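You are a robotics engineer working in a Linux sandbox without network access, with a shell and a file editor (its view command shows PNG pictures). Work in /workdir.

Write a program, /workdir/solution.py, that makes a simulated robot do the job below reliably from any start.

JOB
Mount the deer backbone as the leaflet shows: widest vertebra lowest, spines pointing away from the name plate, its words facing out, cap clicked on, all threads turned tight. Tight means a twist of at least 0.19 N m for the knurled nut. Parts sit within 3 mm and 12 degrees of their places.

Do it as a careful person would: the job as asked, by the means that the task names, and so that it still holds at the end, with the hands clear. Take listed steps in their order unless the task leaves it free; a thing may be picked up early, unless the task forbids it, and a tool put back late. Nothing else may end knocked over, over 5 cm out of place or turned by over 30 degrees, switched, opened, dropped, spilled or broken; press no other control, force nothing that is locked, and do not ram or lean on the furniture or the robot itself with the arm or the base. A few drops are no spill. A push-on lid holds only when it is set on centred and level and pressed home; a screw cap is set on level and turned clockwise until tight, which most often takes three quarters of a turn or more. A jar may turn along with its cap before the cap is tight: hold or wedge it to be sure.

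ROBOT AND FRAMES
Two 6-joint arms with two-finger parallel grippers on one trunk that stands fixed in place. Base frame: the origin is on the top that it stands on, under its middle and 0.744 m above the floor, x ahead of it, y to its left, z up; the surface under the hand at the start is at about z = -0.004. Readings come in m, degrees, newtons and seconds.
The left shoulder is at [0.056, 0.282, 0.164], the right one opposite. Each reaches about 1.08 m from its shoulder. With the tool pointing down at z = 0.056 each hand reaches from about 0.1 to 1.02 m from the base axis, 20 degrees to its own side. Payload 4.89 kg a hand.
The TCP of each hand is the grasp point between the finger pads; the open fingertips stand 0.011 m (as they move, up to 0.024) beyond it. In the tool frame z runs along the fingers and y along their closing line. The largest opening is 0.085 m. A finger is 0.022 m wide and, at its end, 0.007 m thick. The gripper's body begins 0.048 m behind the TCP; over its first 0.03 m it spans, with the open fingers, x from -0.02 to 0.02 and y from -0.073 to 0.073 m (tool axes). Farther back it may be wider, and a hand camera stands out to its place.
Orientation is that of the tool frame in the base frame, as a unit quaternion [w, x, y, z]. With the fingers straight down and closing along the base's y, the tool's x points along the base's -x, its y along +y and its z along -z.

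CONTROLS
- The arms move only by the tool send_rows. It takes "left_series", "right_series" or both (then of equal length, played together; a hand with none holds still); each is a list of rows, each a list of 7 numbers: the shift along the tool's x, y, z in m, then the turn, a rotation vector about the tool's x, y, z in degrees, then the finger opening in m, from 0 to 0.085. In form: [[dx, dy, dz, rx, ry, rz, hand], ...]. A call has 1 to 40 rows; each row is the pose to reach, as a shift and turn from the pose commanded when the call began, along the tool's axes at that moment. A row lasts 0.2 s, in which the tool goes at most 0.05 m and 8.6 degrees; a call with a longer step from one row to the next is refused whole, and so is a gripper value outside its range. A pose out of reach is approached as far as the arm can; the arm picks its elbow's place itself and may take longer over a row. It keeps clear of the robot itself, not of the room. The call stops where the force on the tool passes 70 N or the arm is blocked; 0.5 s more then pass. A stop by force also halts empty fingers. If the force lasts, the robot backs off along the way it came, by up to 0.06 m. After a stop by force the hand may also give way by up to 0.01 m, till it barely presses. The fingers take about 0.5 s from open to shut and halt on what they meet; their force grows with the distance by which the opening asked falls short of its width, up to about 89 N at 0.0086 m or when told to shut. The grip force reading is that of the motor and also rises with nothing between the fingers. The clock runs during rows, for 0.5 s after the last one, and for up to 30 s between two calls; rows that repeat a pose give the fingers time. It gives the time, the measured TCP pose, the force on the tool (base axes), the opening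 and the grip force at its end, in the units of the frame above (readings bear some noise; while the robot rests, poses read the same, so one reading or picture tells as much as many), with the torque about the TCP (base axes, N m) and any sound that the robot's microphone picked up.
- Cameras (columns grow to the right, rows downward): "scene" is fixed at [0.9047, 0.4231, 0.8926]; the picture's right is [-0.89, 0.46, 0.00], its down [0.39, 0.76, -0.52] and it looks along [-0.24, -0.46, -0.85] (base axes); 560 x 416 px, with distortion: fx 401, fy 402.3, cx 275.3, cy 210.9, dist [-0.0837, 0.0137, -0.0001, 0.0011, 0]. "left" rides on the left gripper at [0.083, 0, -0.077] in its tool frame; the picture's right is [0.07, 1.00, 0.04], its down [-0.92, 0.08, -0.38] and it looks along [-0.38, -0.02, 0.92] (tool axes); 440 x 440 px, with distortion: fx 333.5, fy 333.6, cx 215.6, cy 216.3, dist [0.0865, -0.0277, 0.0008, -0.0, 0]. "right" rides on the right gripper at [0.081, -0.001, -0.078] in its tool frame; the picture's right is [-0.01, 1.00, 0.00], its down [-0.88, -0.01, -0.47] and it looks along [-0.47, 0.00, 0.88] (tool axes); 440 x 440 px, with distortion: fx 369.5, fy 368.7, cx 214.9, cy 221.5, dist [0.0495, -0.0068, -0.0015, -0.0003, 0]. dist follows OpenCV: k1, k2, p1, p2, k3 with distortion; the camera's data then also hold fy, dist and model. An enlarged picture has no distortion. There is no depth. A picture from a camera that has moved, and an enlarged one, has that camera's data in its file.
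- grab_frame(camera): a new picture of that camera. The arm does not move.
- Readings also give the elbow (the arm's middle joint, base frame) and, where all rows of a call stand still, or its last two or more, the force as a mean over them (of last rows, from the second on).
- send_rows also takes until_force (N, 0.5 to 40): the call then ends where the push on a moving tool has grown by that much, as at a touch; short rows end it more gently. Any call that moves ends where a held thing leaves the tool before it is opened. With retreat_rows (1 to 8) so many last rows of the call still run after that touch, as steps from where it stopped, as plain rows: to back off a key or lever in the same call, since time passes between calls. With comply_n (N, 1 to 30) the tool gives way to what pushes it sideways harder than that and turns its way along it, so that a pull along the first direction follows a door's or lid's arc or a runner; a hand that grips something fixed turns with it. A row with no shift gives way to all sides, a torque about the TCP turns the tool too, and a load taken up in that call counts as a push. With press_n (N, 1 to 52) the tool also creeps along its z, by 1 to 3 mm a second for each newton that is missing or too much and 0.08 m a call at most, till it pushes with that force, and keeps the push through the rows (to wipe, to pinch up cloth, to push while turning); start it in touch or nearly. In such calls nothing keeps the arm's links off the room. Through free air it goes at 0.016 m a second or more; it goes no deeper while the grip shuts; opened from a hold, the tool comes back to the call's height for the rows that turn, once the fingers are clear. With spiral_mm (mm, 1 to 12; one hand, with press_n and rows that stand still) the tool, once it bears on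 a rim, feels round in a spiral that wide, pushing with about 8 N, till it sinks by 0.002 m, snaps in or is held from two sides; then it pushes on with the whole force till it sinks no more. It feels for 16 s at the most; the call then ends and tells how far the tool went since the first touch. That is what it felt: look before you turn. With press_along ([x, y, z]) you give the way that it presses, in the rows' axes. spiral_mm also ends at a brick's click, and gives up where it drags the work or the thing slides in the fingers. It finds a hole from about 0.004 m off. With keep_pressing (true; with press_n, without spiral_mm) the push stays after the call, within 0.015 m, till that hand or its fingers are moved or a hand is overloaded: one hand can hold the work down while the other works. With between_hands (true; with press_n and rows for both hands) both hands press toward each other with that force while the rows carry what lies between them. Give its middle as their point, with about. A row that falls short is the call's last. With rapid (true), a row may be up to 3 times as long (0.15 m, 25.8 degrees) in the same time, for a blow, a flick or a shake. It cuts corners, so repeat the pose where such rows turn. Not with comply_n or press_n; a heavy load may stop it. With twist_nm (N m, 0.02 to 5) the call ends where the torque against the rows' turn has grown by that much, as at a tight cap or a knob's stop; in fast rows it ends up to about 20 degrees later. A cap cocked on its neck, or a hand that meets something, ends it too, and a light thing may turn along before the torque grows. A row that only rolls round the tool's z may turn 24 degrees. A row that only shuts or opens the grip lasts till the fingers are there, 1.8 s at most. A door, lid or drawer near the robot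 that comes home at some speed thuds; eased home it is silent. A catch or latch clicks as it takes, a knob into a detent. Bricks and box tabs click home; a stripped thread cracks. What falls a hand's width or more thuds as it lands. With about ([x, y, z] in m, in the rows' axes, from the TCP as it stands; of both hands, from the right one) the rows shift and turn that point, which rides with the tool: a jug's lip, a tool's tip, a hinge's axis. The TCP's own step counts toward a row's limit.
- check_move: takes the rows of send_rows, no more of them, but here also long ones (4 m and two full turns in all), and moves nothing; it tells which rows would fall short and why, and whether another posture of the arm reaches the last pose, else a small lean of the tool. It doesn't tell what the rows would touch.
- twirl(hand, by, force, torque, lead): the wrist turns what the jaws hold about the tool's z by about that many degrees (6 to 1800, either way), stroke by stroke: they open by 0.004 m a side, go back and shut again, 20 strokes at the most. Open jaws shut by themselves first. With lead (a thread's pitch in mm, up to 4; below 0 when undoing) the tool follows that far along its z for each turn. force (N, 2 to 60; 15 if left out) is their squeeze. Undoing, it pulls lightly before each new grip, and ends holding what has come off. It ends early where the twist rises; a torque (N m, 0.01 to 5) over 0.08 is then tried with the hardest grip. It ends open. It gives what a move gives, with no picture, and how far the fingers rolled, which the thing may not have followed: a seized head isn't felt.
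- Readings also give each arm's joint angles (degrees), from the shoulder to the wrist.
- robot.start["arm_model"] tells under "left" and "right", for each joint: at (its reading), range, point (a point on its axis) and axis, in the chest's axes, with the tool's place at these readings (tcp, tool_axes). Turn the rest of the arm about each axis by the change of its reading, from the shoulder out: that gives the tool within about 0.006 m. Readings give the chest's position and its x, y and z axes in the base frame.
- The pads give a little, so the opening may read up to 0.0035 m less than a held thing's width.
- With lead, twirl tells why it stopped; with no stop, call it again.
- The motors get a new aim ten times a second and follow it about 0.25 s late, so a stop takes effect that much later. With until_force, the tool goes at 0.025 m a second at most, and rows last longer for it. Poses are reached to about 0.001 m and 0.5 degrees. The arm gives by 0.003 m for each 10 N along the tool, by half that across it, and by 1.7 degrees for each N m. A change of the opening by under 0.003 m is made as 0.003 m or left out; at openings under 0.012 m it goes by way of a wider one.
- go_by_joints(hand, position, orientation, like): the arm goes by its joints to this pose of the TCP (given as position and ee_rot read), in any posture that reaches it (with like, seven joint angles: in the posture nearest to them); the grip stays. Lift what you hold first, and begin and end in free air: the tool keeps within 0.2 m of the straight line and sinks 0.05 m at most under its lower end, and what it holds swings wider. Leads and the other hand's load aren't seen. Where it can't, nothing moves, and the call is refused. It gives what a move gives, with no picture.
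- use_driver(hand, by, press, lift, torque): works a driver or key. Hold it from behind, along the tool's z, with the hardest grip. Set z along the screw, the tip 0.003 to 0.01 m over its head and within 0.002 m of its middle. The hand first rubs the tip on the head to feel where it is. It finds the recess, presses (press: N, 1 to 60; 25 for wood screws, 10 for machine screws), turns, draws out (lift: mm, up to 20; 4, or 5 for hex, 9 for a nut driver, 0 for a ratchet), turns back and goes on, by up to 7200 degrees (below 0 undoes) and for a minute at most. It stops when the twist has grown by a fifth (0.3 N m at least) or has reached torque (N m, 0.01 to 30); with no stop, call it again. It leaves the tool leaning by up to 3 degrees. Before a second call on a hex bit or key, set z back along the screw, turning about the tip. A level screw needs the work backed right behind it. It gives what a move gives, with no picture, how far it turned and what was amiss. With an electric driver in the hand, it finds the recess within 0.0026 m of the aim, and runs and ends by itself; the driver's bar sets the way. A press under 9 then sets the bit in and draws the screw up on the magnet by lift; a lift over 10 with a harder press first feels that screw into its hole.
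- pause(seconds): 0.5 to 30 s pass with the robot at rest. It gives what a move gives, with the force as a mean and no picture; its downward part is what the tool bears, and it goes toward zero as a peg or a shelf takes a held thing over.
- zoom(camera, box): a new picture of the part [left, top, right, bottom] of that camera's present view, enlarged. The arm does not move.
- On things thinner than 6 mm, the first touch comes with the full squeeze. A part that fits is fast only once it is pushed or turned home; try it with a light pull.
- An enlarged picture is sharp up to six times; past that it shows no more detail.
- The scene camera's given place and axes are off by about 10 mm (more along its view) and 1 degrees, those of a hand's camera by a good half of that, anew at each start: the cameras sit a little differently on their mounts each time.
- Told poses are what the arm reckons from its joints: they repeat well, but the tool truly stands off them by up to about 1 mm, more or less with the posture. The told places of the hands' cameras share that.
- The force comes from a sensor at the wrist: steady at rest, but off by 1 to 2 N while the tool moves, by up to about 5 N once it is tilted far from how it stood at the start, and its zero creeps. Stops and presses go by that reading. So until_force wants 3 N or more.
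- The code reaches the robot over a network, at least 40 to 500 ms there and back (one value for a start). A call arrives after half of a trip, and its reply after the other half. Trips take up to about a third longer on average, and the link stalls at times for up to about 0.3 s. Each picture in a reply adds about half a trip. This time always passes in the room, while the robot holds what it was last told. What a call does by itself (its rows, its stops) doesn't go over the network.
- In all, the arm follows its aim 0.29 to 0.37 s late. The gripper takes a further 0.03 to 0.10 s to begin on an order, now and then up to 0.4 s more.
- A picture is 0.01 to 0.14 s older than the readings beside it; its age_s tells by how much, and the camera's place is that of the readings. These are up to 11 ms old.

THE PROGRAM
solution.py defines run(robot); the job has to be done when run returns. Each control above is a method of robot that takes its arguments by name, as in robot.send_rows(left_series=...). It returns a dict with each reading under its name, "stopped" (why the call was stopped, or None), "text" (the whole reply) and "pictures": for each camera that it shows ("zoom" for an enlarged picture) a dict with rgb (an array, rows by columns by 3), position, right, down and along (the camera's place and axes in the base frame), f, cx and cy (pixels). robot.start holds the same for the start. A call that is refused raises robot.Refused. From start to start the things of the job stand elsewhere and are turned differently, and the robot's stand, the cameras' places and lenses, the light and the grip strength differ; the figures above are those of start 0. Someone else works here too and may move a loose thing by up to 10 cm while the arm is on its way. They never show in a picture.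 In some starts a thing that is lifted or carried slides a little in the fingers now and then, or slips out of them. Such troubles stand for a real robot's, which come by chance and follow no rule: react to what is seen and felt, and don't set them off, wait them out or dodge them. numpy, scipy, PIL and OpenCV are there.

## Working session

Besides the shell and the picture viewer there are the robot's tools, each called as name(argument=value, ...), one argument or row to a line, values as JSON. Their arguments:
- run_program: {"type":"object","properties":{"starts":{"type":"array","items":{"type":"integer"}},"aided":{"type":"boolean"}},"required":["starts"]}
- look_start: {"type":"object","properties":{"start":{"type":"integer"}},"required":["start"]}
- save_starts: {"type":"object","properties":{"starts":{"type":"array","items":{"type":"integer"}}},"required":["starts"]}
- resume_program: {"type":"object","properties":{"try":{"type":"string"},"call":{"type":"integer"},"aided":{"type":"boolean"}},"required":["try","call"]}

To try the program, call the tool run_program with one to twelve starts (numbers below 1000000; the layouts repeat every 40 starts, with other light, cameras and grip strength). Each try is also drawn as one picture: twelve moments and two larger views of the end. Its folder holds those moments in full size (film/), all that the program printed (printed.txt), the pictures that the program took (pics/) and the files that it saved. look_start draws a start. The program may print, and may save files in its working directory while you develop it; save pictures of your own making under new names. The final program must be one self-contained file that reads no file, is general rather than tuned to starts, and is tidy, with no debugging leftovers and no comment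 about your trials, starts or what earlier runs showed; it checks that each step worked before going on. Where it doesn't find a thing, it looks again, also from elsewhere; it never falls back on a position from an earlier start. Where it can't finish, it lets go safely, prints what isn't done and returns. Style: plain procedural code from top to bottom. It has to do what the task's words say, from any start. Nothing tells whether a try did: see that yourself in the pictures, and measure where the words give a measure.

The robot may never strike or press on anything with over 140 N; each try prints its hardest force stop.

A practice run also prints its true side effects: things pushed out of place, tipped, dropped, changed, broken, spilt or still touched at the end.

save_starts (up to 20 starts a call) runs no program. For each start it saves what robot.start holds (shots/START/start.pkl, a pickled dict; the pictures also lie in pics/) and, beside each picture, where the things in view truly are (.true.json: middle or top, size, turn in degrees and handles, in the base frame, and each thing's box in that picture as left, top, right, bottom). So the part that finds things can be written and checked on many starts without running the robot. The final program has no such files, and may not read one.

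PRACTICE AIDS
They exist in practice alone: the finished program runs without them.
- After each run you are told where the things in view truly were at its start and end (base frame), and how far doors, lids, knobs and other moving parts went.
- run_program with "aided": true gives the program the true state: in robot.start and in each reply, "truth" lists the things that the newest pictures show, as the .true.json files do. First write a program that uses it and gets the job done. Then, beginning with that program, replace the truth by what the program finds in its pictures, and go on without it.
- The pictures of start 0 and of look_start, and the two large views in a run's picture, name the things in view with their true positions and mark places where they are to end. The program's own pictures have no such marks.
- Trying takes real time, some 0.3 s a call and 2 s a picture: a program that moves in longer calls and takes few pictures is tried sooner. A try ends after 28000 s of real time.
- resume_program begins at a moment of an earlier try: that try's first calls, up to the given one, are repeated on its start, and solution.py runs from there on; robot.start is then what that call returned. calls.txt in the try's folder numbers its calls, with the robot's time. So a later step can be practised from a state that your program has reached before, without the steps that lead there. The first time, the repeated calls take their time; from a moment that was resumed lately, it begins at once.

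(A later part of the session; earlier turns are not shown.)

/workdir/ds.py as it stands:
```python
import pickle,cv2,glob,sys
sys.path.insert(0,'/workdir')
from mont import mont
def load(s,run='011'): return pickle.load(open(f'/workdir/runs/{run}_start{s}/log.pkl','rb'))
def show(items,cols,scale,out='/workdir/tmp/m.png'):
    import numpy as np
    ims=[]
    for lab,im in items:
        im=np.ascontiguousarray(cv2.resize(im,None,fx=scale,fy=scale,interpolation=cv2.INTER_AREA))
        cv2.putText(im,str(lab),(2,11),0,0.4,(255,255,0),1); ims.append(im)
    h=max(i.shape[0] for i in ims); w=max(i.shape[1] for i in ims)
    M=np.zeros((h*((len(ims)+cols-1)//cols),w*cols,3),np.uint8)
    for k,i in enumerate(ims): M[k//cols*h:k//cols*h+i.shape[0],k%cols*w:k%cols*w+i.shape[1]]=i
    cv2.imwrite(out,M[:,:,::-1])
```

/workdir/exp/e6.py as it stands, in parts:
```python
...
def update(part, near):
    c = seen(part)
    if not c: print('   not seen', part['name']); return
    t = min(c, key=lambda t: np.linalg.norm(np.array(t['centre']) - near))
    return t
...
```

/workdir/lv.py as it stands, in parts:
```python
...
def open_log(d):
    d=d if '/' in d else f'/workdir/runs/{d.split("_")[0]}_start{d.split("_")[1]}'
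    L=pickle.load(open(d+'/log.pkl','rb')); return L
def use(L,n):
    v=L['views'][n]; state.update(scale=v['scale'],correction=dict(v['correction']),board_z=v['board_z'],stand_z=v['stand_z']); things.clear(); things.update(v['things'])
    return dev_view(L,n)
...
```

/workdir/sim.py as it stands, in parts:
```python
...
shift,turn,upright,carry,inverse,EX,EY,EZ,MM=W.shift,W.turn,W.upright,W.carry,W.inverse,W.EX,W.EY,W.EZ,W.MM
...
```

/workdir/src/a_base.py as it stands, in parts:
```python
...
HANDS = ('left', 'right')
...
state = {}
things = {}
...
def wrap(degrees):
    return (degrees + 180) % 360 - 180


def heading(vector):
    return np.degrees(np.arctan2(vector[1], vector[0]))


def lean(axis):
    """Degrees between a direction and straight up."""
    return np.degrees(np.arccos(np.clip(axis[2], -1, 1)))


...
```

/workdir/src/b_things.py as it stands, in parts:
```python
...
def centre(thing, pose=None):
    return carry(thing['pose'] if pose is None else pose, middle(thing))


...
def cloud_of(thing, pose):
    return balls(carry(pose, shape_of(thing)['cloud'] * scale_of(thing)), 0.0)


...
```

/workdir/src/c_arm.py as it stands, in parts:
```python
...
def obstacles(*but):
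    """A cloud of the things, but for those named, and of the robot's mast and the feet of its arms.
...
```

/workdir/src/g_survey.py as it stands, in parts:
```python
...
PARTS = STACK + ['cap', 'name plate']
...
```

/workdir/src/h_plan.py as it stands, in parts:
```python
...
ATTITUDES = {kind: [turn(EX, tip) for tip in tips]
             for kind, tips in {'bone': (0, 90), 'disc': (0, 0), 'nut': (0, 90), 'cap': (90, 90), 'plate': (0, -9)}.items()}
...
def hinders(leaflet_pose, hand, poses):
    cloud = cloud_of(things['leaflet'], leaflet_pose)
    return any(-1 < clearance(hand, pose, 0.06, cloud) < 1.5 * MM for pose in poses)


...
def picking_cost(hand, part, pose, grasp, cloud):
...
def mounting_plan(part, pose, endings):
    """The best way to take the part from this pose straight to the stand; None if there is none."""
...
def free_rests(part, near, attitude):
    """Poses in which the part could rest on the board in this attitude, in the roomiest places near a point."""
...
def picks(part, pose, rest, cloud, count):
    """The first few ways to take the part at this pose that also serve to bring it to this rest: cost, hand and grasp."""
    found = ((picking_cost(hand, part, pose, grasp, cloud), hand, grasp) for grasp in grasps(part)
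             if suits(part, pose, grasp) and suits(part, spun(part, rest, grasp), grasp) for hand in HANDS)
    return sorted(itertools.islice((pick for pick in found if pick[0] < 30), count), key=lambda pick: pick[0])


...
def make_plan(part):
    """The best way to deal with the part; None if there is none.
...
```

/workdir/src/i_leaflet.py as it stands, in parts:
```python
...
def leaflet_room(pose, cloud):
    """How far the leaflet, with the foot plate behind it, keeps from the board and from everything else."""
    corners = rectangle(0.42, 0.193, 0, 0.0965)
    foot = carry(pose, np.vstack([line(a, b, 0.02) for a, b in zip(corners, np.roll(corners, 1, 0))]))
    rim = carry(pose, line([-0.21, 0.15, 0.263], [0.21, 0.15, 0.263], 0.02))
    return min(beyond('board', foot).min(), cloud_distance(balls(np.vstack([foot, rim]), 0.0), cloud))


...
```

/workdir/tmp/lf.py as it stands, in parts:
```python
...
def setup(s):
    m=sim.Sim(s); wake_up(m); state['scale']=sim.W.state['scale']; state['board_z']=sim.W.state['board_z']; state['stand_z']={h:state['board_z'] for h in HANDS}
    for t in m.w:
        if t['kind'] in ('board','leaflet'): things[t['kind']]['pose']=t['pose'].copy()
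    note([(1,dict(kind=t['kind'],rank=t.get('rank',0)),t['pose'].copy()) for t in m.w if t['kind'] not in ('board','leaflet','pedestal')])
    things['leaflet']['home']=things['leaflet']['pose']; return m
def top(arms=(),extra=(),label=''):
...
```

```bash
cd /workdir && cat tmp/lf.py; cat tmp/pl2.py; cat lv.py; cat all.sh
```

```text
exec(open('/workdir/dev.py').read())
import sim
def setup(s):
    m=sim.Sim(s); wake_up(m); state['scale']=sim.W.state['scale']; state['board_z']=sim.W.state['board_z']; state['stand_z']={h:state['board_z'] for h in HANDS}
    for t in m.w:
        if t['kind'] in ('board','leaflet'): things[t['kind']]['pose']=t['pose'].copy()
    note([(1,dict(kind=t['kind'],rank=t.get('rank',0)),t['pose'].copy()) for t in m.w if t['kind'] not in ('board','leaflet','pedestal')])
    things['leaflet']['home']=things['leaflet']['pose']; return m
def top(arms=(),extra=(),label=''):
    im=np.full((420,560,3),255,np.uint8); px=lambda p:(int(280-p[1]*400),int(380-p[0]*400))
    b=things['board']; cv2.polylines(im,[np.array([px(p) for p in carry(b['pose'],rectangle(*size(b)[:2],0))])],True,(0,150,0))
    for p in obstacles(): cv2.circle(im,px(p),int(p[3]*400),(int(min(255,p[2]*900)),0,0) if p[3]==0 and p[2]>0 else (150,150,150),-1)
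    for c in extra:
        for p in c: cv2.circle(im,px(p),1,(255,0,255),-1)
    for h,pose in arms:
        for p in arm_cloud(h,pose): cv2.circle(im,px(p),int(p[3]*400),(0,100,255) if p[2]-p[3]<0.27 else (190,220,255),1)
    return (label,im)
import sys
exec(open('/workdir/lv.py').read().split("if __name__")[0])
def br(x): return f'<{x[0,3]*1000:.0f} {x[1,3]*1000:.0f} y{heading(x[:3,0]):.0f} l{lean(x[:3,2]):.0f}>'
def at(L,name):
    n=max(v['n'] for v in L['views'] if v['things'][name]['pose'] is not None and not v['things'][name]['mounted'] and 'look_closely' in v['tag'] and v['things']['stand']['pose'] is not None)
    use(L,n); state.update({k:L['fixed'][k] for k in ('shoulder','mount','lens')}); state['load']=dict.fromkeys(HANDS)
if __name__=='__main__':
  rng=np.random.default_rng(1)
  for d in sys.argv[1:]:
    L=open_log(d)
    for name,rests in (('nut',[(180,0),(90,0),(54,0)]),('vertebra 2',[(180,0),(90,4),(-90,45)]),('vertebra 6',[(180,0),(90,10),(-90,65)]),('name plate',[(90,0),(-90,0)]),('cork disc 2',[(0,0)]),('cap',[(0,0)])):
        for ax,ay in rests:
            out=[]; t0=time.process_time()
            for k in range(5):
                at(L,name); part=things[name]; cloud=obstacles(name)
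                while True:
                    p=carry(things['board']['pose'],[rng.uniform(-.3,.3),rng.uniform(-.13,.13),0])
                    rest=turn(EZ,rng.uniform(0,360))@turn(EY,ay)@turn(EX,ax)@shift(*-middle(part)); rest=shift(*p)@shift(z=-cloud_of(part,rest)[:,2].min())@rest
                    if cloud_distance(cloud_of(part,rest),cloud)>0.006 and np.linalg.norm((p-things['stand']['pose'][:3,3])[:2])>0.075: break
                put(part,rest); pl=make_plan(part)
                out.append('NONE' if pl is None else f"{pl['hand'][0]}{pl['cost']:.0f}{'r%d'%lean(pl['rest'][:3,2]) if 'rest' in pl else 'M'}/t{lean(-pl['grasp']['pose'][:3,2]):.0f}/w{pl['grasp']['width']*1000:.0f}")
            print(d,name,(ax,ay),*out,f'cpu {time.process_time()-t0:.0f}',flush=True)
# usage: lv.py DIR [views...] ; shows logged views with fitted outlines.  exec-able: defines open_log, use
import sys; sys.path.insert(0,'/workdir')
exec(open('/workdir/dev.py').read())
def open_log(d):
    d=d if '/' in d else f'/workdir/runs/{d.split("_")[0]}_start{d.split("_")[1]}'
    L=pickle.load(open(d+'/log.pkl','rb')); return L
def use(L,n):
    v=L['views'][n]; state.update(scale=v['scale'],correction=dict(v['correction']),board_z=v['board_z'],stand_z=v['stand_z']); things.clear(); things.update(v['things'])
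    return dev_view(L,n)
def dev_view(L,n):
    v=L['views'][n]
    if 'rgb' not in v: v['rgb']=cv2.imdecode(v['png'],-1); develop(v)
    return v
def pic(L,n,plain=False):
    v=use(L,n); F=[f for f in L['fits'] if n in f['views']]
    if F and F[-1]['by']=='calibrate': use(L,min(max(F[-1]['views'])+1,len(L['views'])-1))
    if F and F[-1]['by']=='measure_hold': v=dict(v,told=inverse(v['tool'])@v['told'])
    T=[(F[-1]['thing'],F[-1]['pose'])] if F else [(t,t['pose']) for t in L['views'][min(n+1,len(L['views'])-1)]['things'].values() if t['pose'] is not None]
    return (f"{n} {v['tag']}"+(f" {F[-1]['support'][F[-1]['views'].index(n)]:.2f}" if F else ''), v['rgb'] if plain else draw(v,T,150))
if __name__=='__main__':
    L=open_log(sys.argv[1]); ns=[]; plain='p' in sys.argv
    for a in sys.argv[2:]:
        if a=='p': continue
        ns+=list(range(int(a.split('-')[0]),int(a.split('-')[-1])+1)) if a[0].isdigit() else [v['n'] for v in L['views'] if a in v['tag']]
    ns=[n for n in ns if n<len(L['views'])]
    cols=1 if len(ns)==1 else 2 if len(ns) in (2,4) else 3 if len(ns)<7 else 4 if len(ns)<13 else 5
    show([pic(L,n,plain) for n in ns],cols,{1:2,2:1.2,3:1,4:0.8,5:0.65}[cols])
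#!/bin/bash
# all.sh starts... : oracle mock on two cores
cd /workdir; export OMP_NUM_THREADS=1
printf '%s\n' "$@" | xargs -P2 -I{} sh -c 'OR=${OR-1} python sim.py {} > tmp/out{}.txt 2>&1'
for s in "$@"; do grep -v '^t ' tmp/out$s.txt | grep -v 'Not mounted: \[\]' | uniq -c | cut -c1-170; done
```

View /workdir/runs/041_start38/pics/000_scene.png

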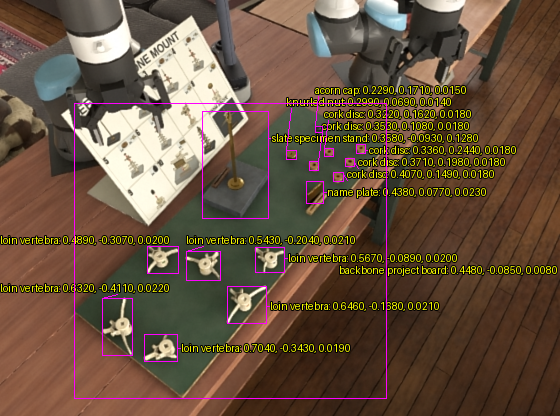

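```bash
cd /workdir && cat > tmp/a38.py <<'E'
exec(open('/workdir/tmp/lf.py').read())
import sys
ims=[]
for s in (38,36):
    m=setup(s)
    for n,t in things.items():
        if t['pose'] is not None: print(s,n,(t['pose'][:3,3]*1000).round(),round(heading(t['pose'][:3,0])))
    for name in PARTS:
        part=things[name]; pl=make_plan(part)
        print(name, pl and (pl['hand'],round(pl['cost'],1),[hinders(things['leaflet']['pose'],pl['hand'],[p]) for p in pl['poses']]))
        if name=='vertebra 1': ims.append(top([(pl['hand'],pl['poses'][0])],label=str(s))); ims.append(top([(pl['hand'],pl['poses'][2])],label=str(s)))
show(ims,2,1.2)
E
OMP_NUM_THREADS=1 python tmp/a38.py; cat dev.py | head -40
```

```text
38 vertebra 1 [ 633. -398.    8.] 177
38 cork disc 1 [407. 149.  15.] -51
38 vertebra 2 [ 658. -162.    7.] 118
38 cork disc 2 [371. 198.  15.] 122
38 vertebra 3 [ 551. -215.    8.] 37
38 cork disc 3 [336. 244.  15.] -64
38 vertebra 4 [ 502. -301.    7.] 115
38 cork disc 4 [353. 108.  15.] 133
38 vertebra 5 [580. -81.   8.] 121
38 cork disc 5 [322. 162.  15.] -70
38 vertebra 6 [ 701. -328.    7.] -170
38 nut [299.  69.   7.] 173
38 cap [229. 180.  15.] -2
38 name plate [438.  77.   8.] -61
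38 stand [358. -93.   8.] -46
38 holder [438.  77.   8.] -61
38 board [448. -85.   8.] 126
38 leaflet [ 294. -222.   -1.] 126
38 pedestal 18 [407. 149.  15.] 0
38 pedestal 19 [371. 198.  15.] 0
38 pedestal 20 [336. 244.  15.] 0
38 pedestal 21 [353. 108.  15.] 0
38 pedestal 22 [322. 162.  15.] 0
vertebra 1 ('right', np.float64(3.2), [True, True, False, False])
cork disc 1 ('left', np.float64(0.0), [False, False, False, False])
vertebra 2 ('left', np.float64(1.5), [False, False, False, False])
cork disc 2 ('left', np.float64(0.0), [False, False, False, False])
vertebra 3 ('left', np.float64(1.0), [False, False, False, False])
cork disc 3 ('left', np.float64(0.0), [False, False, False, False])
vertebra 4 ('right', np.float64(3.3), [True, False, False, False])
cork disc 4 ('left', np.float64(0.0), [False, False, False, False])
vertebra 5 ('left', np.float64(0.9), [False, False, False, False])
cork disc 5 ('right', np.float64(0.0), [False, False, False, False])
vertebra 6 ('right', np.float64(3.2), [True, True, False, False])
nut ('left', np.float64(0.0), [False, False, False, False])
cap ('left', np.float64(0.1), [False, False, False, False])
name plate ('left', np.float64(1.7), [False, False, False, False])
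36 vertebra 1 [ 680. -148.    1.] -140
36 cork disc 1 [372. 190.   9.] 114
36 vertebra 2 [ 671. -346.    1.] -56
36 cork disc 2 [333. 244.   9.] -27
36 vertebra 3 [ 559. -115.    1.] -66
36 cork disc 3 [290. 286.   9.] -40
36 vertebra 4 [ 462. -182.    1.] 105
36 cork disc 4 [319. 149.   9.] 136
36 vertebra 5 [ 768. -200.    1.] -147
36 cork disc 5 [283. 193.   9.] 112
36 vertebra 6 [457. -25.   1.] 172
36 nut [420.  69.   1.] -120
36 cap [208. 232.   8.] -162
36 name plate [443. 126.   1.] 130
36 stand [256.  68.   1.] -140
36 holder [443. 126.   1.] 130
36 board [474. -95.   1.] 125
36 leaflet [ 327. -235.   -8.] 125
36 pedestal 18 [372. 190.   9.] 0
36 pedestal 19 [333. 244.   9.] 0
36 pedestal 20 [290. 286.   9.] 0
36 pedestal 21 [319. 149.   9.] 0
36 pedestal 22 [283. 193.   9.] 0
vertebra 1 ('left', np.float64(1.5), [False, False, False, False])
cork disc 1 ('left', np.float64(0.0), [False, False, False, False])
vertebra 2 ('right', np.float64(3.3), [True, True, False, False])
cork disc 2 ('left', np.float64(0.0), [False, False, False, False])
vertebra 3 ('right', np.float64(0.2), [False, False, False, False])
cork disc 3 ('right', np.float64(0.6), [False, False, False, False])
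vertebra 4 ('right', np.float64(0.2), [False, False, False, False])
cork disc 4 ('left', np.float64(0.1), [False, False, False, False])
vertebra 5 ('right', np.float64(3.6), [True, True, False, False])
cork disc 5 ('left', np.float64(0.0), [False, False, False, False])
vertebra 6 ('right', np.float64(0.0), [False, False, False, False])
nut ('left', np.float64(0.0), [False, False, False, False])
cap ('right', np.float64(0.8), [False, False, False, False])
name plate ('left', np.float64(1.3), [False, False, False, False])
# exec'd by dev scripts: loads the sources and dataset helpers
import sys,glob,time,pickle; sys.path.insert(0,'/workdir')
from ds import load, show
import mock
for _f in sorted(glob.glob('/workdir/src/*.py')): exec(compile(open(_f).read(),_f,'exec'))
np.set_printoptions(precision=2,suppress=True,linewidth=170)
STARTS=(1,3,4,5,7,8,12,13,18)
KIND = {'slate': 'stand', 'loin ': 'bone', 'cork ': 'disc', 'name ': 'plate', 'knurl': 'nut', 'acorn': 'cap'}
def kind_of(t): return KIND.get(t['name'][:5]) or ('leaflet' if 'leaflet' in t['name'] else 'board' if 'board' in t['name'] else None)
def thing_of(t):
    k=kind_of(t); th=dict(kind=k,name=k)
    if k=='bone': th['rank']=int(round((126.3-1000*t['size'][0]/state['scale'])/14.6))
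    return th
def true_pose(t):
    th=thing_of(t); c=np.array(t['centre'])
    if th['kind']=='stand': return upright([c[0],c[1],t['foot_top_z'][0]],t['yaw'])
    if th['kind']=='board': return upright(c,t['yaw'])
    if th['kind']=='leaflet': return upright([c[0],c[1],t['foot_top_z'][0]],t['yaw'])@shift(y=-0.0965)
    if th['kind']=='cap' and t['tilt']>45: return upright(c,t['yaw'])@turn(EX,-90)@shift(*-middle(th))
    return upright(c,t['yaw'])@shift(*-middle(th))
def open_start(s,run='011',cal=True):
    wake_up(mock.Mock(s)); L=load(s,run)
    st=[t for t in L['truth'] if 'slate' in t['name']][0]; state['scale']=st['size'][2]/0.2513; state['board_z']=st['foot_top_z'][0]
    L['stand']=true_pose(st)
    if cal:
        c=pickle.load(open(f'/workdir/tmp/cal{s}.pkl','rb')); state['scale']=c['scale']; state['correction']=c['correction']; L['stand_fit']=c['pose']
    for v in L['views']: develop(v)
    return L
def draw(v,things,count=400):
    im=v['rgb'].copy(); im[~v['open']]//=2
    for th,pose in things:
        for u in outline(th,pose,v,count)['pixels']: cv2.circle(im,tuple((u*16).round().astype(int)),14,(255,0,255),-1,cv2.LINE_AA,4)
    return im
def err(pose,true): return np.r_[1000*(pose[:3,3]-true[:3,3]),turn_vector(pose@inverse(true))]
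def nearest_truth(v,kind):
    c=[t for t in v['truth'] if kind_of(t)==kind]
    return min(c,key=lambda t:np.linalg.norm(project(v,np.array(t['centre']))-220)+1000*np.linalg.norm(camera(v)[:3,3]-t['centre'])) if c else None
```

View /workdir/tmp/m.png

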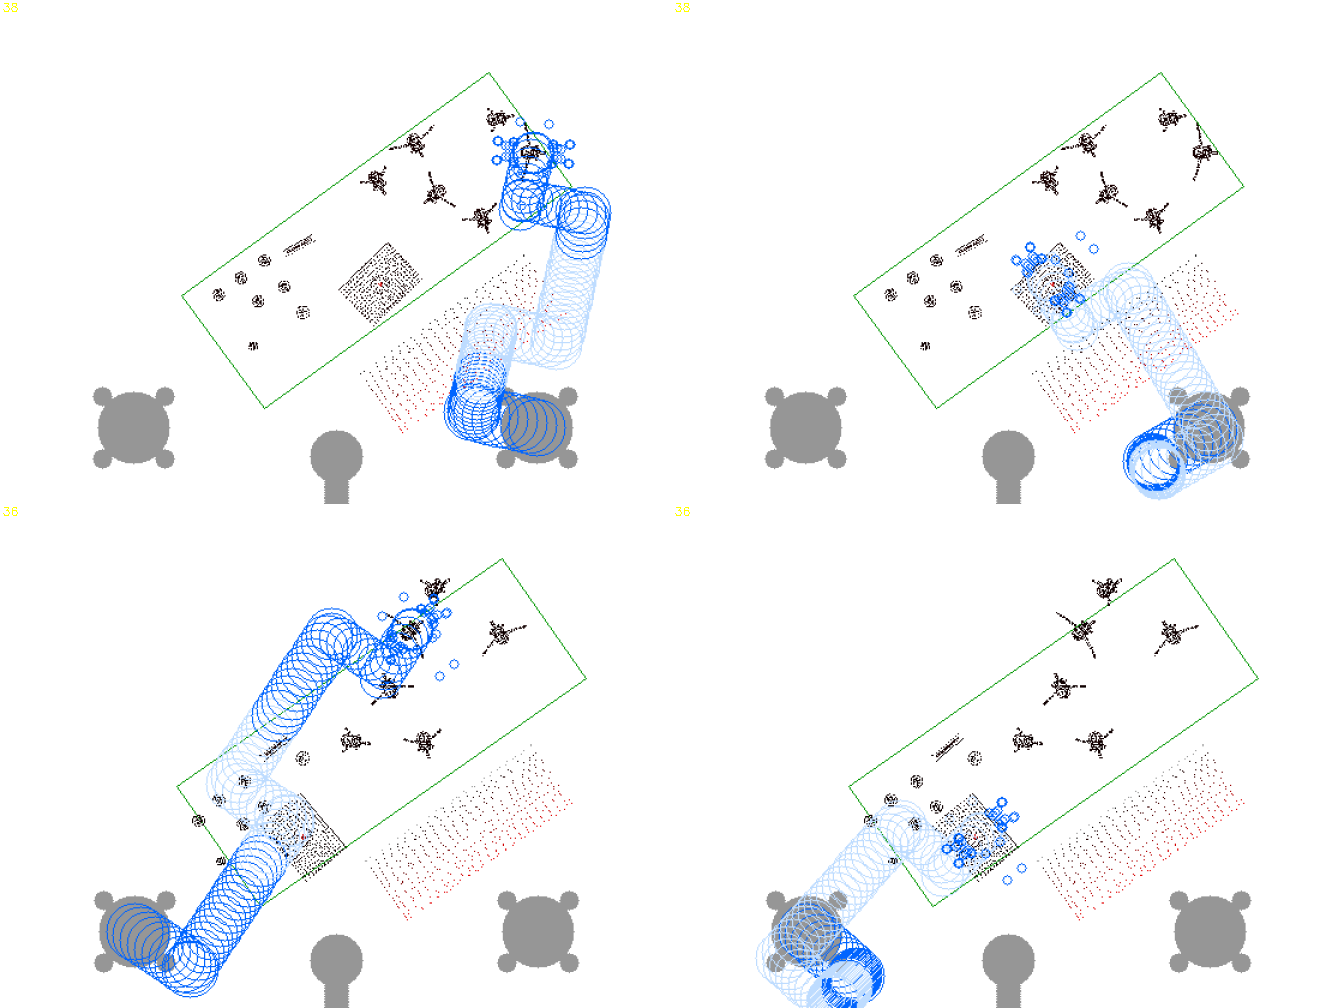

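```bash
cd /workdir && cat > tmp/a38.py <<'E'
import sys
exec(open('/workdir/lv.py').read().split("if __name__")[0])
exec('def top'+open('/workdir/tmp/lf.py').read().split('def top')[1])
def br(x): return f'<{x[0,3]*1000:.0f} {x[1,3]*1000:.0f} y{heading(x[:3,0]):.0f} l{lean(x[:3,2]):.0f}>'
def at(d,n):
    L=open_log(d); use(L,n); state.update({k:L['fixed'][k] for k in ('shoulder','mount','lens')}); state['load']=dict.fromkeys(HANDS); return L
if __name__=='__main__':
    L=at('040_38',70)
    for n,t in things.items():
        if t['pose'] is not None: print(n,br(t['pose']),t.get('movable'))
    part=things['vertebra 1']
    print('room',leaflet_room(things['leaflet']['pose'],obstacles('leaflet')))
    places=free_rests(part,centre(part),ATTITUDES['bone'][0])
    cloud=obstacles(part['name'])
    ways=picks(part,part['pose'],places[0][0],cloud,40)
    print(len(ways),[(round(c,1),h,br(g['pose'])) for c,h,g in ways[:6]])
    for rests in places:
        print(br(rests[0]),[ (mounting_plan(part,r,{}) or {}).get('hand') for r in rests])
        print([round(min(picking_cost(h,part,r,g,cloud) for c,h,g in ways),1) for r in rests])
    part['movable']=['leaflet']; pl=make_plan(part)
    leaflet,board,cloud=things['leaflet'],things['board']['pose'],obstacles('leaflet')
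    yaw = heading(leaflet['home'][:3, 0]); yaws = yaw, yaw + wrap(2 * (heading(board[:3, 0]) - yaw)) / 2
    for x in np.arange(-0.2,0.41,0.04):
        print(round(x,2),end=': ')
        for y in (-0.06,-0.04,-0.02,0,0.02):
            pose = upright(carry(upright(leaflet['home'][:3, 3], yaws[1]), [x, y, 0]), yaws[1])
            print(f"{leaflet_room(pose,cloud)*1000:4.0f}{'H' if hinders(pose,pl['hand'],pl['poses']) else '.'}",end=' ')
        print()
    show([top([(pl['hand'],pl['poses'][0])],extra=[cloud_of(part,r[0]) for r in places])],1,2)
E
OMP_NUM_THREADS=1 python tmp/a38.py
```

```text
vertebra 1 <633 -397 y177 l0> []
cork disc 1 <353 109 y-102 l8> ['leaflet']
vertebra 2 <657 -161 y117 l0> ['leaflet']
cork disc 2 <410 150 y-76 l16> ['leaflet']
vertebra 3 <551 -215 y37 l0> ['leaflet']
cork disc 3 <322 162 y-72 l4> ['leaflet']
vertebra 4 <502 -300 y115 l0> ['leaflet']
cork disc 4 <373 200 y-46 l13> ['leaflet']
vertebra 5 <581 -80 y121 l0> ['leaflet']
cork disc 5 <337 247 y-18 l14> ['leaflet']
vertebra 6 <702 -327 y-170 l0> ['leaflet']
nut <299 69 y-180 l0> ['leaflet']
cap <229 180 y1 l90> ['leaflet']
name plate <438 77 y-62 l0> ['leaflet']
stand <359 -93 y-46 l0> ['leaflet']
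holder <464 71 y-55 l0> ['leaflet']
board <448 -85 y126 l0> ['leaflet']
leaflet <254 -152 y130 l0> ['leaflet']
pedestal 18 <373 200 y0 l0> ['leaflet']
pedestal 19 <322 162 y0 l0> ['leaflet']
pedestal 20 <353 109 y0 l0> ['leaflet']
pedestal 21 <337 247 y0 l0> ['leaflet']
pedestal 22 <410 150 y0 l0> ['leaflet']
room 0.014326223789465749
40 [(np.float64(5.9), 'left', '<-0 -13 y-90 l140>'), (np.float64(5.9), 'left', '<-0 -13 y90 l140>'), (np.float64(6.1), 'left', '<-0 -15 y-90 l140>'), (np.float64(6.1), 'left', '<-0 -15 y90 l140>'), (np.float64(6.9), 'left', '<-0 -16 y-90 l140>'), (np.float64(6.9), 'left', '<-0 -16 y90 l140>')]
<601 -382 y0 l0> [None, None, None, None, None, None, None, None, None, None, None, None]
[inf, inf, inf, inf, np.float64(7.2), np.float64(5.5), np.float64(5.6), np.float64(6.9), np.float64(6.1), inf, inf, inf]
-0.2:   -9.   11.   28H    8H  -12H 
-0.16:   -9.   11.   28H    8H  -12H 
-0.12:   -9.   11.   28H    8H  -12H 
-0.08:   -9.   11.   28H    8H  -12H 
-0.04:   -9.   11.   28H    8H  -12H 
0.0:   -9.    6.    5H    5H  -12H 
0.04:  -34.  -34.  -34H  -34H  -34H 
0.08:  -42.  -37.  -37H  -37H  -37H 
0.12:  -42.  -22.   -2H  -16H  -12H 
0.16:  -42.  -22.   -2H  -16H   -5H 
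0.2:  -42.  -22.   -2H  -16H   -5H 
0.24:  -42.  -22.   -2.  -16.   -5. 
0.28:  -42.  -22.   -2.  -16.   -5. 
0.32:  -42.  -22.   -2.  -16.   -5. 
0.36:  -42.  -22.   -2.  -16.   -5. 
0.4:  -42.  -22.   -2.  -16.   -5. 
```

View /workdir/tmp/m.png

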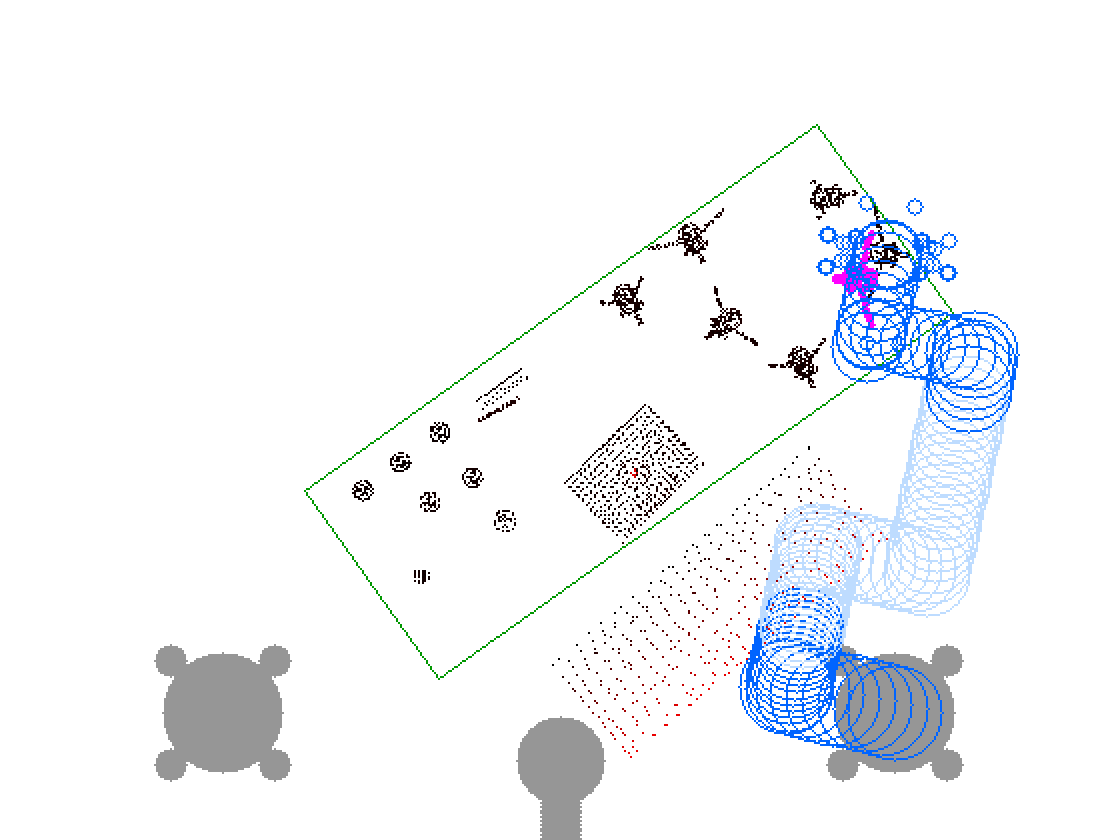

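```bash
cd /workdir && grep -n -A14 "move_leaflet <" runs/040_start36/log.txt | cut -c1-170 | head -60; cat src/d_look.py | sed -n 50,101p; grep -n "check_move" -r sim.py mock.py exp | head
```

```text
275:  279.9 c128   move_leaflet <354.6 -209.5 -6.6 y131.0 l0.0>
276-  290.9 c129     . l 4  <176.6 113.4 382.9 y126.5 l179.7> g37.6/37.2 G 0.0 F [0.2, -0.6, -0.2] Q -0.02    
277-  296.0 c130     . r 21  <72.4 -173.4 292.5 y114.5 l144.3> g40.0/40.0 G 0.1 F [-0.5, -0.4, -1.2] Q 0.03    
278-  299.0 c131     . r 10 {'until_force': 4} <101.3 -173.5 253.0 y114.5 l144.2> g40.0/40.0 G 0.0 F [-0.7, -0.6, -0.8] Q 0.05    
279-  300.6 c132     . r 1  <101.1 -173.3 254.0 y114.5 l144.2> g0.0/2.7 G 47.1 F [-0.5, -0.5, 2.0] Q 0.03    
280-  302.3 c133     . r 4  <125.7 -172.0 254.5 y120.5 l144.6> g0.0/3.2 G 47.5 F [-3.7, -3.0, 4.2] Q -0.3    
281-  304.1 c134     . r 1  <125.6 -172.5 254.1 y120.5 l144.6> g40.0/40.0 G 0.0 F [-0.6, -0.4, -1.5] Q 0.03    
282-  305.6 c135     . r 3  <96.7 -175.2 293.3 y120.5 l144.5> g40.0/40.0 G 0.1 F [-0.3, -0.5, -1.4] Q 0.03    
283-  305.6 c135     measure_leaflet
284-  310.0 c136       . r 16  <388.4 -424.5 383.5 y55.0 l179.7> g40.0/40.0 G 0.0 F [-0.1, -0.2, -0.3] Q -0.02    
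285-  312.7 c137       . l 9  <333.3 -184.4 455.9 y120.7 l172.1> g85.0/85.3 G 0.1 F [-0.2, 0.2, 0.2] Q -0.02    
286-  315.4 c139       . l 6  <195.6 -53.6 490.4 y120.8 l173.1> g85.0/85.3 G 0.0 F [0.1, -0.8, 0.3] Q 0.02    
287-  315.4 c140       find_leaflet [view72 view73] <354.1 -210.8 -6.6 y130.8 l0.0>
288-  315.4 c140         = find_leaflet <354.4 -212.2 -6.6 y130.5 l0.0> cpu 0.4
289-  315.4 c140       = measure_leaflet None cpu 0.9
--
722:  654.1 c324   move_leaflet <485.9 -360.3 -6.6 y131.0 l0.0>
723-  659.9 c325     . l 4  <176.4 113.0 383.7 y132.0 l179.7> g37.6/37.2 G 0.1 F [0.4, -1.1, -0.1] Q -0.02    
724-  662.9 c326     . r 10  <285.2 -388.4 287.0 y153.5 l131.5> g40.0/40.4 G 0.1 F [0.3, 1.1, 0.8] Q 0.03    
725-  665.8 c327     . r 10 {'until_force': 4} <278.8 -352.7 253.6 y153.5 l131.6> g40.0/40.4 G 0.1 F [0.4, 0.8, 1.1] Q 0.04    
726-  667.4 c328     . r 1  <279.0 -352.9 254.1 y153.3 l131.5> g0.0/2.7 G 47.2 F [1.0, 1.6, 3.1] Q 0.0    
727-  671.9 c329     . r 18  <411.4 -501.5 254.4 y153.6 l131.5> g0.0/2.7 G 47.2 F [-1.0, 0.1, 0.9] Q 0.06    
728-  673.2 c330     . r 1  <411.5 -501.4 253.5 y153.6 l131.5> g40.0/40.0 G 0.0 F [0.2, 1.1, 0.7] Q 0.02    
729-  674.8 c331     . r 3  <418.1 -537.9 286.8 y153.5 l131.5> g40.0/40.0 G 0.0 F [-0.1, 1.4, 0.4] Q -0.01    
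730-  674.8 c331     measure_leaflet
731-  677.7 c332       . r 8  <355.1 -563.5 384.4 y153.7 l179.8> g40.0/40.0 G 0.2 F [0.3, 0.0, -0.5] Q -0.01    
732-  681.0 c333       . l 12  <422.9 -264.4 408.7 y120.7 l160.1> g85.0/85.3 G 0.0 F [-0.3, -0.3, 0.0] Q -0.02    
733-  683.8 c335       . l 6  <330.2 -83.4 455.9 y100.8 l171.7> g85.0/85.3 G 0.1 F [0.4, -0.9, 0.2] Q -0.01    
734-  683.8 c336       find_leaflet [view137 view138] <485.8 -360.6 -6.6 y130.9 l0.0>
735-  683.8 c336         = find_leaflet <484.9 -361.7 -6.6 y131.1 l0.0> cpu 0.4
736-  683.8 c336       = measure_leaflet None cpu 1.2
--
1276: 1168.8 c590 move_leaflet <431.2 -319.7 -6.6 y129.0 l0.0>
1277- 1175.3 c591   . l 7  <177.8 113.8 383.3 y103.0 l179.9> g85.0/85.3 G 0.0 F [0.3, -0.8, 0.9] Q 0.01    
1278- 1179.8 c592   . r 18  <456.0 -586.1 287.2 y153.8 l131.7> g40.0/40.4 G 0.1 F [-0.4, 1.5, 0.8] Q -0.02    
1279- 1182.9 c593   . r 11 {'until_force': 4} <449.8 -548.7 254.9 y153.8 l131.9> g40.0/40.4 G 0.1 F [0.2, 1.4, 1.4] Q 0.02    
1280- 1184.4 c594   . r 1  <449.6 -548.9 255.4 y153.7 l131.6> g0.0/2.7 G 46.9 F [0.4, 0.2, 3.7] Q 0.2    
1281- 1187.0 c595   . r 8  <390.6 -504.6 255.1 y150.4 l131.8> g0.0/3.2 G 47.2 F [4.3, 2.6, 7.3] Q -0.54    {'the right upper arm leant on something, up to 5 N': ''}
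1282- 1188.8 c596   . r 1  <390.2 -504.4 255.0 y150.6 l131.8> g40.0/40.0 G 0.1 F [0.3, 1.3, 0.7] Q 0.02    {'the right upper arm leant on something, up to 4 N': ''}
1283- 1190.3 c597   . r 3  <395.3 -541.2 286.8 y151.6 l131.8> g40.0/40.0 G 0.0 F [-0.5, 1.5, 0.5] Q -0.07    
1284- 1190.3 c597   measure_leaflet
1285- 1193.3 c598     . r 8  <355.9 -564.8 383.1 y154.9 l179.6> g40.0/40.0 G 0.1 F [-0.4, 0.4, -0.3] Q -0.02    
1286- 1196.3 c599     . l 10  <380.9 -221.1 408.9 y117.6 l159.9> g85.0/85.3 G 0.1 F [-0.7, -0.3, -0.1] Q -0.01    
1287- 1199.5 c601     . r 8  <388.7 -425.8 663.1 y180.0 l179.8> g40.0/40.0 G 0.0 F [-0.8, 0.0, -0.2] Q -0.03    
1288- 1201.5 c602     . l 5  <288.2 -156.6 491.1 y118.0 l173.2> g85.0/85.3 G 0.0 F [0.4, -0.7, 0.6] Q 0.02    
1289- 1201.5 c603     find_leaflet [view199 view200] <437.3 -321.9 -6.6 y127.7 l0.0>
1290- 1201.5 c603       = find_leaflet <437.2 -319.5 -6.6 y127.1 l0.0> cpu 0.4
--
1299: 1207.1 c607 move_leaflet <418.4 -305.6 -6.6 y126.7 l0.0>
1300- 1212.8 c608   . l 8  <176.5 112.4 384.4 y128.0 l179.9> g85.0/85.3 G 0.0 F [-0.2, -1.0, 0.4] Q -0.01    
1301- 1215.8 c609   . r 10  <321.9 -443.7 286.4 y150.0 l131.5> g40.0/40.0 G 0.0 F [-0.2, 1.1, 0.9] Q -0.04    
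1302- 1218.8 c610   . r 10 {'until_force': 4} <317.5 -407.5 253.7 y150.2 l131.5> g40.0/40.0 G 0.0 F [-0.4, 1.3, 0.6] Q -0.06    
1303- 1220.3 c611   . r 1  <317.4 -407.9 254.0 y150.1 l131.4> g0.0/2.7 G 47.4 F [-1.2, 0.3, 2.1] Q -0.04    
1304- 1222.1 c612   . r 4  <298.4 -391.6 254.0 y149.0 l131.5> g0.0/3.2 G 47.5 F [1.3, 2.8, 0.9] Q -0.29    
1305- 1223.9 c613   . r 1  <298.5 -391.9 253.9 y148.8 l131.5> g40.0/40.0 G 0.0 F [0.0, 1.1, 0.8] Q -0.03    
1306- 1225.4 c614   . r 3  <301.3 -429.2 286.4 y149.3 l131.5> g40.0/40.0 G 0.1 F [-0.1, 1.6, 0.2] Q -0.04    
1307- 1225.4 c614   measure_leaflet
1308- 1228.4 c615     . r 8  <355.6 -563.5 385.1 y155.9 l179.8> g40.0/40.0 G 0.1 F [-1.2, 0.3, 0.1] Q -0.04    
1309- 1231.8 c616     . l 12  <405.5 -285.8 472.1 y116.3 l162.2> g85.0/85.3 G 0.0 F [-0.4, -0.2, 0.3] Q -0.01    
1310- 1234.5 c618     . l 6  <275.6 -135.8 490.3 y116.3 l173.1> g85.0/85.3 G 0.1 F [-0.1, -1.0, 0.8] Q 0.03    
        paint(mask, view, carry(view['tool'], box_corners([box])), 0)
    view.update(open=mask > 0, glare=cv2.erode(view['rgb'].min(2), np.ones((3, 3))) > 243, cache={})
    return view


def vivid(view):
    """The view with its colours stressed still more: the black cap may be just as dark as the green board."""
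    if 'vivid' not in view['cache']:
        view['cache']['vivid'] = dict(view, tones=view['tones'] * np.float32([1, 5, 2]), cache={})
    return view['cache']['vivid']


def ivory(view):
    """The view with less heed given to the edges that lie away from anything of a bone's colour."""
    if 'ivory' not in view['cache']:
        red, green, blue = cv2.GaussianBlur(view['rgb'].astype(np.float32), (0, 0), 2).transpose(2, 0, 1)
        mask = ndimage.minimum_filter((red > 90) & (green < 1.08 * red) & (blue > 0.6 * red), 7)
        view['cache']['ivory'] = dict(view, heed=np.float32(0.5 + 0.5 * ndimage.maximum_filter(mask, 25)), cache={})
    return view['cache']['ivory']


def eye_at(point, distance, slant, azimuth):
    """The place at this distance from the point, this many degrees off straight above it."""
    return point + carry(turn(EZ, azimuth) @ turn(EY, slant), distance * EZ)


def viewpoint(hand, eye, azimuth, tilt):
    """The tool pose that puts the camera at the eye."""
    attitude = hand_down((0, 0, 0), azimuth, tilt)
    return shift(*(eye - (attitude @ state['mount'][hand] @ state['correction'][hand])[:3, 3])) @ attitude


def hidden_share(point, eye, cloud):
    """How much of what lies close round the point is hidden from the eye by the taller things of the cloud."""
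    tall = cloud[cloud[:, 2] > point[2] + 0.03]
    rays = np.array([[eye, point + offset] for offset in (np.zeros(3), *ring(0.025, 0, 8))])
    return np.mean((link_distance(tall[:, :3], rays) - tall[:, 3]).min(1) < 4 * MM)


def look(hand, point, radius, distance, slants=(0, 15, 30), azimuths=range(0, 360, 20), most_hidden=1.0):
    """Bring the camera over the point and take a picture; None if the arm cannot get there."""
    cloud = obstacles()
    for slant, tilt in itertools.product(slants, (22, 12)):
        eyes = {azimuth: eye_at(point, distance, slant, azimuth) for azimuth in azimuths}
        poses = [viewpoint(hand, eye, azimuth, tilt - slant) for azimuth, eye in eyes.items()
                 if hidden_share(point, eye, cloud) <= most_hidden]
        poses.sort(key=lambda pose: effort(hand, pose) + abs(wrist_roll(hand, pose)) / 90)
        if travel(hand, poses, 0.012):
            return take(hand, point if radius else None, radius)
    return None


mock.py:48:    def check_move(self, **kw): return dict(text='', stopped=None)
exp/e8.py:15:    r = robot.check_move(left_series=rows_to(h, between(h, mid, goal))); print(r)
exp/e8.py:17:    r = robot.check_move(left_series=rows_to(h, between(h, mid, far))); print(r)
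exp/e10.py:21:        say(z, robot.check_move(left_series=rows_to(h, poses))['text'])
```

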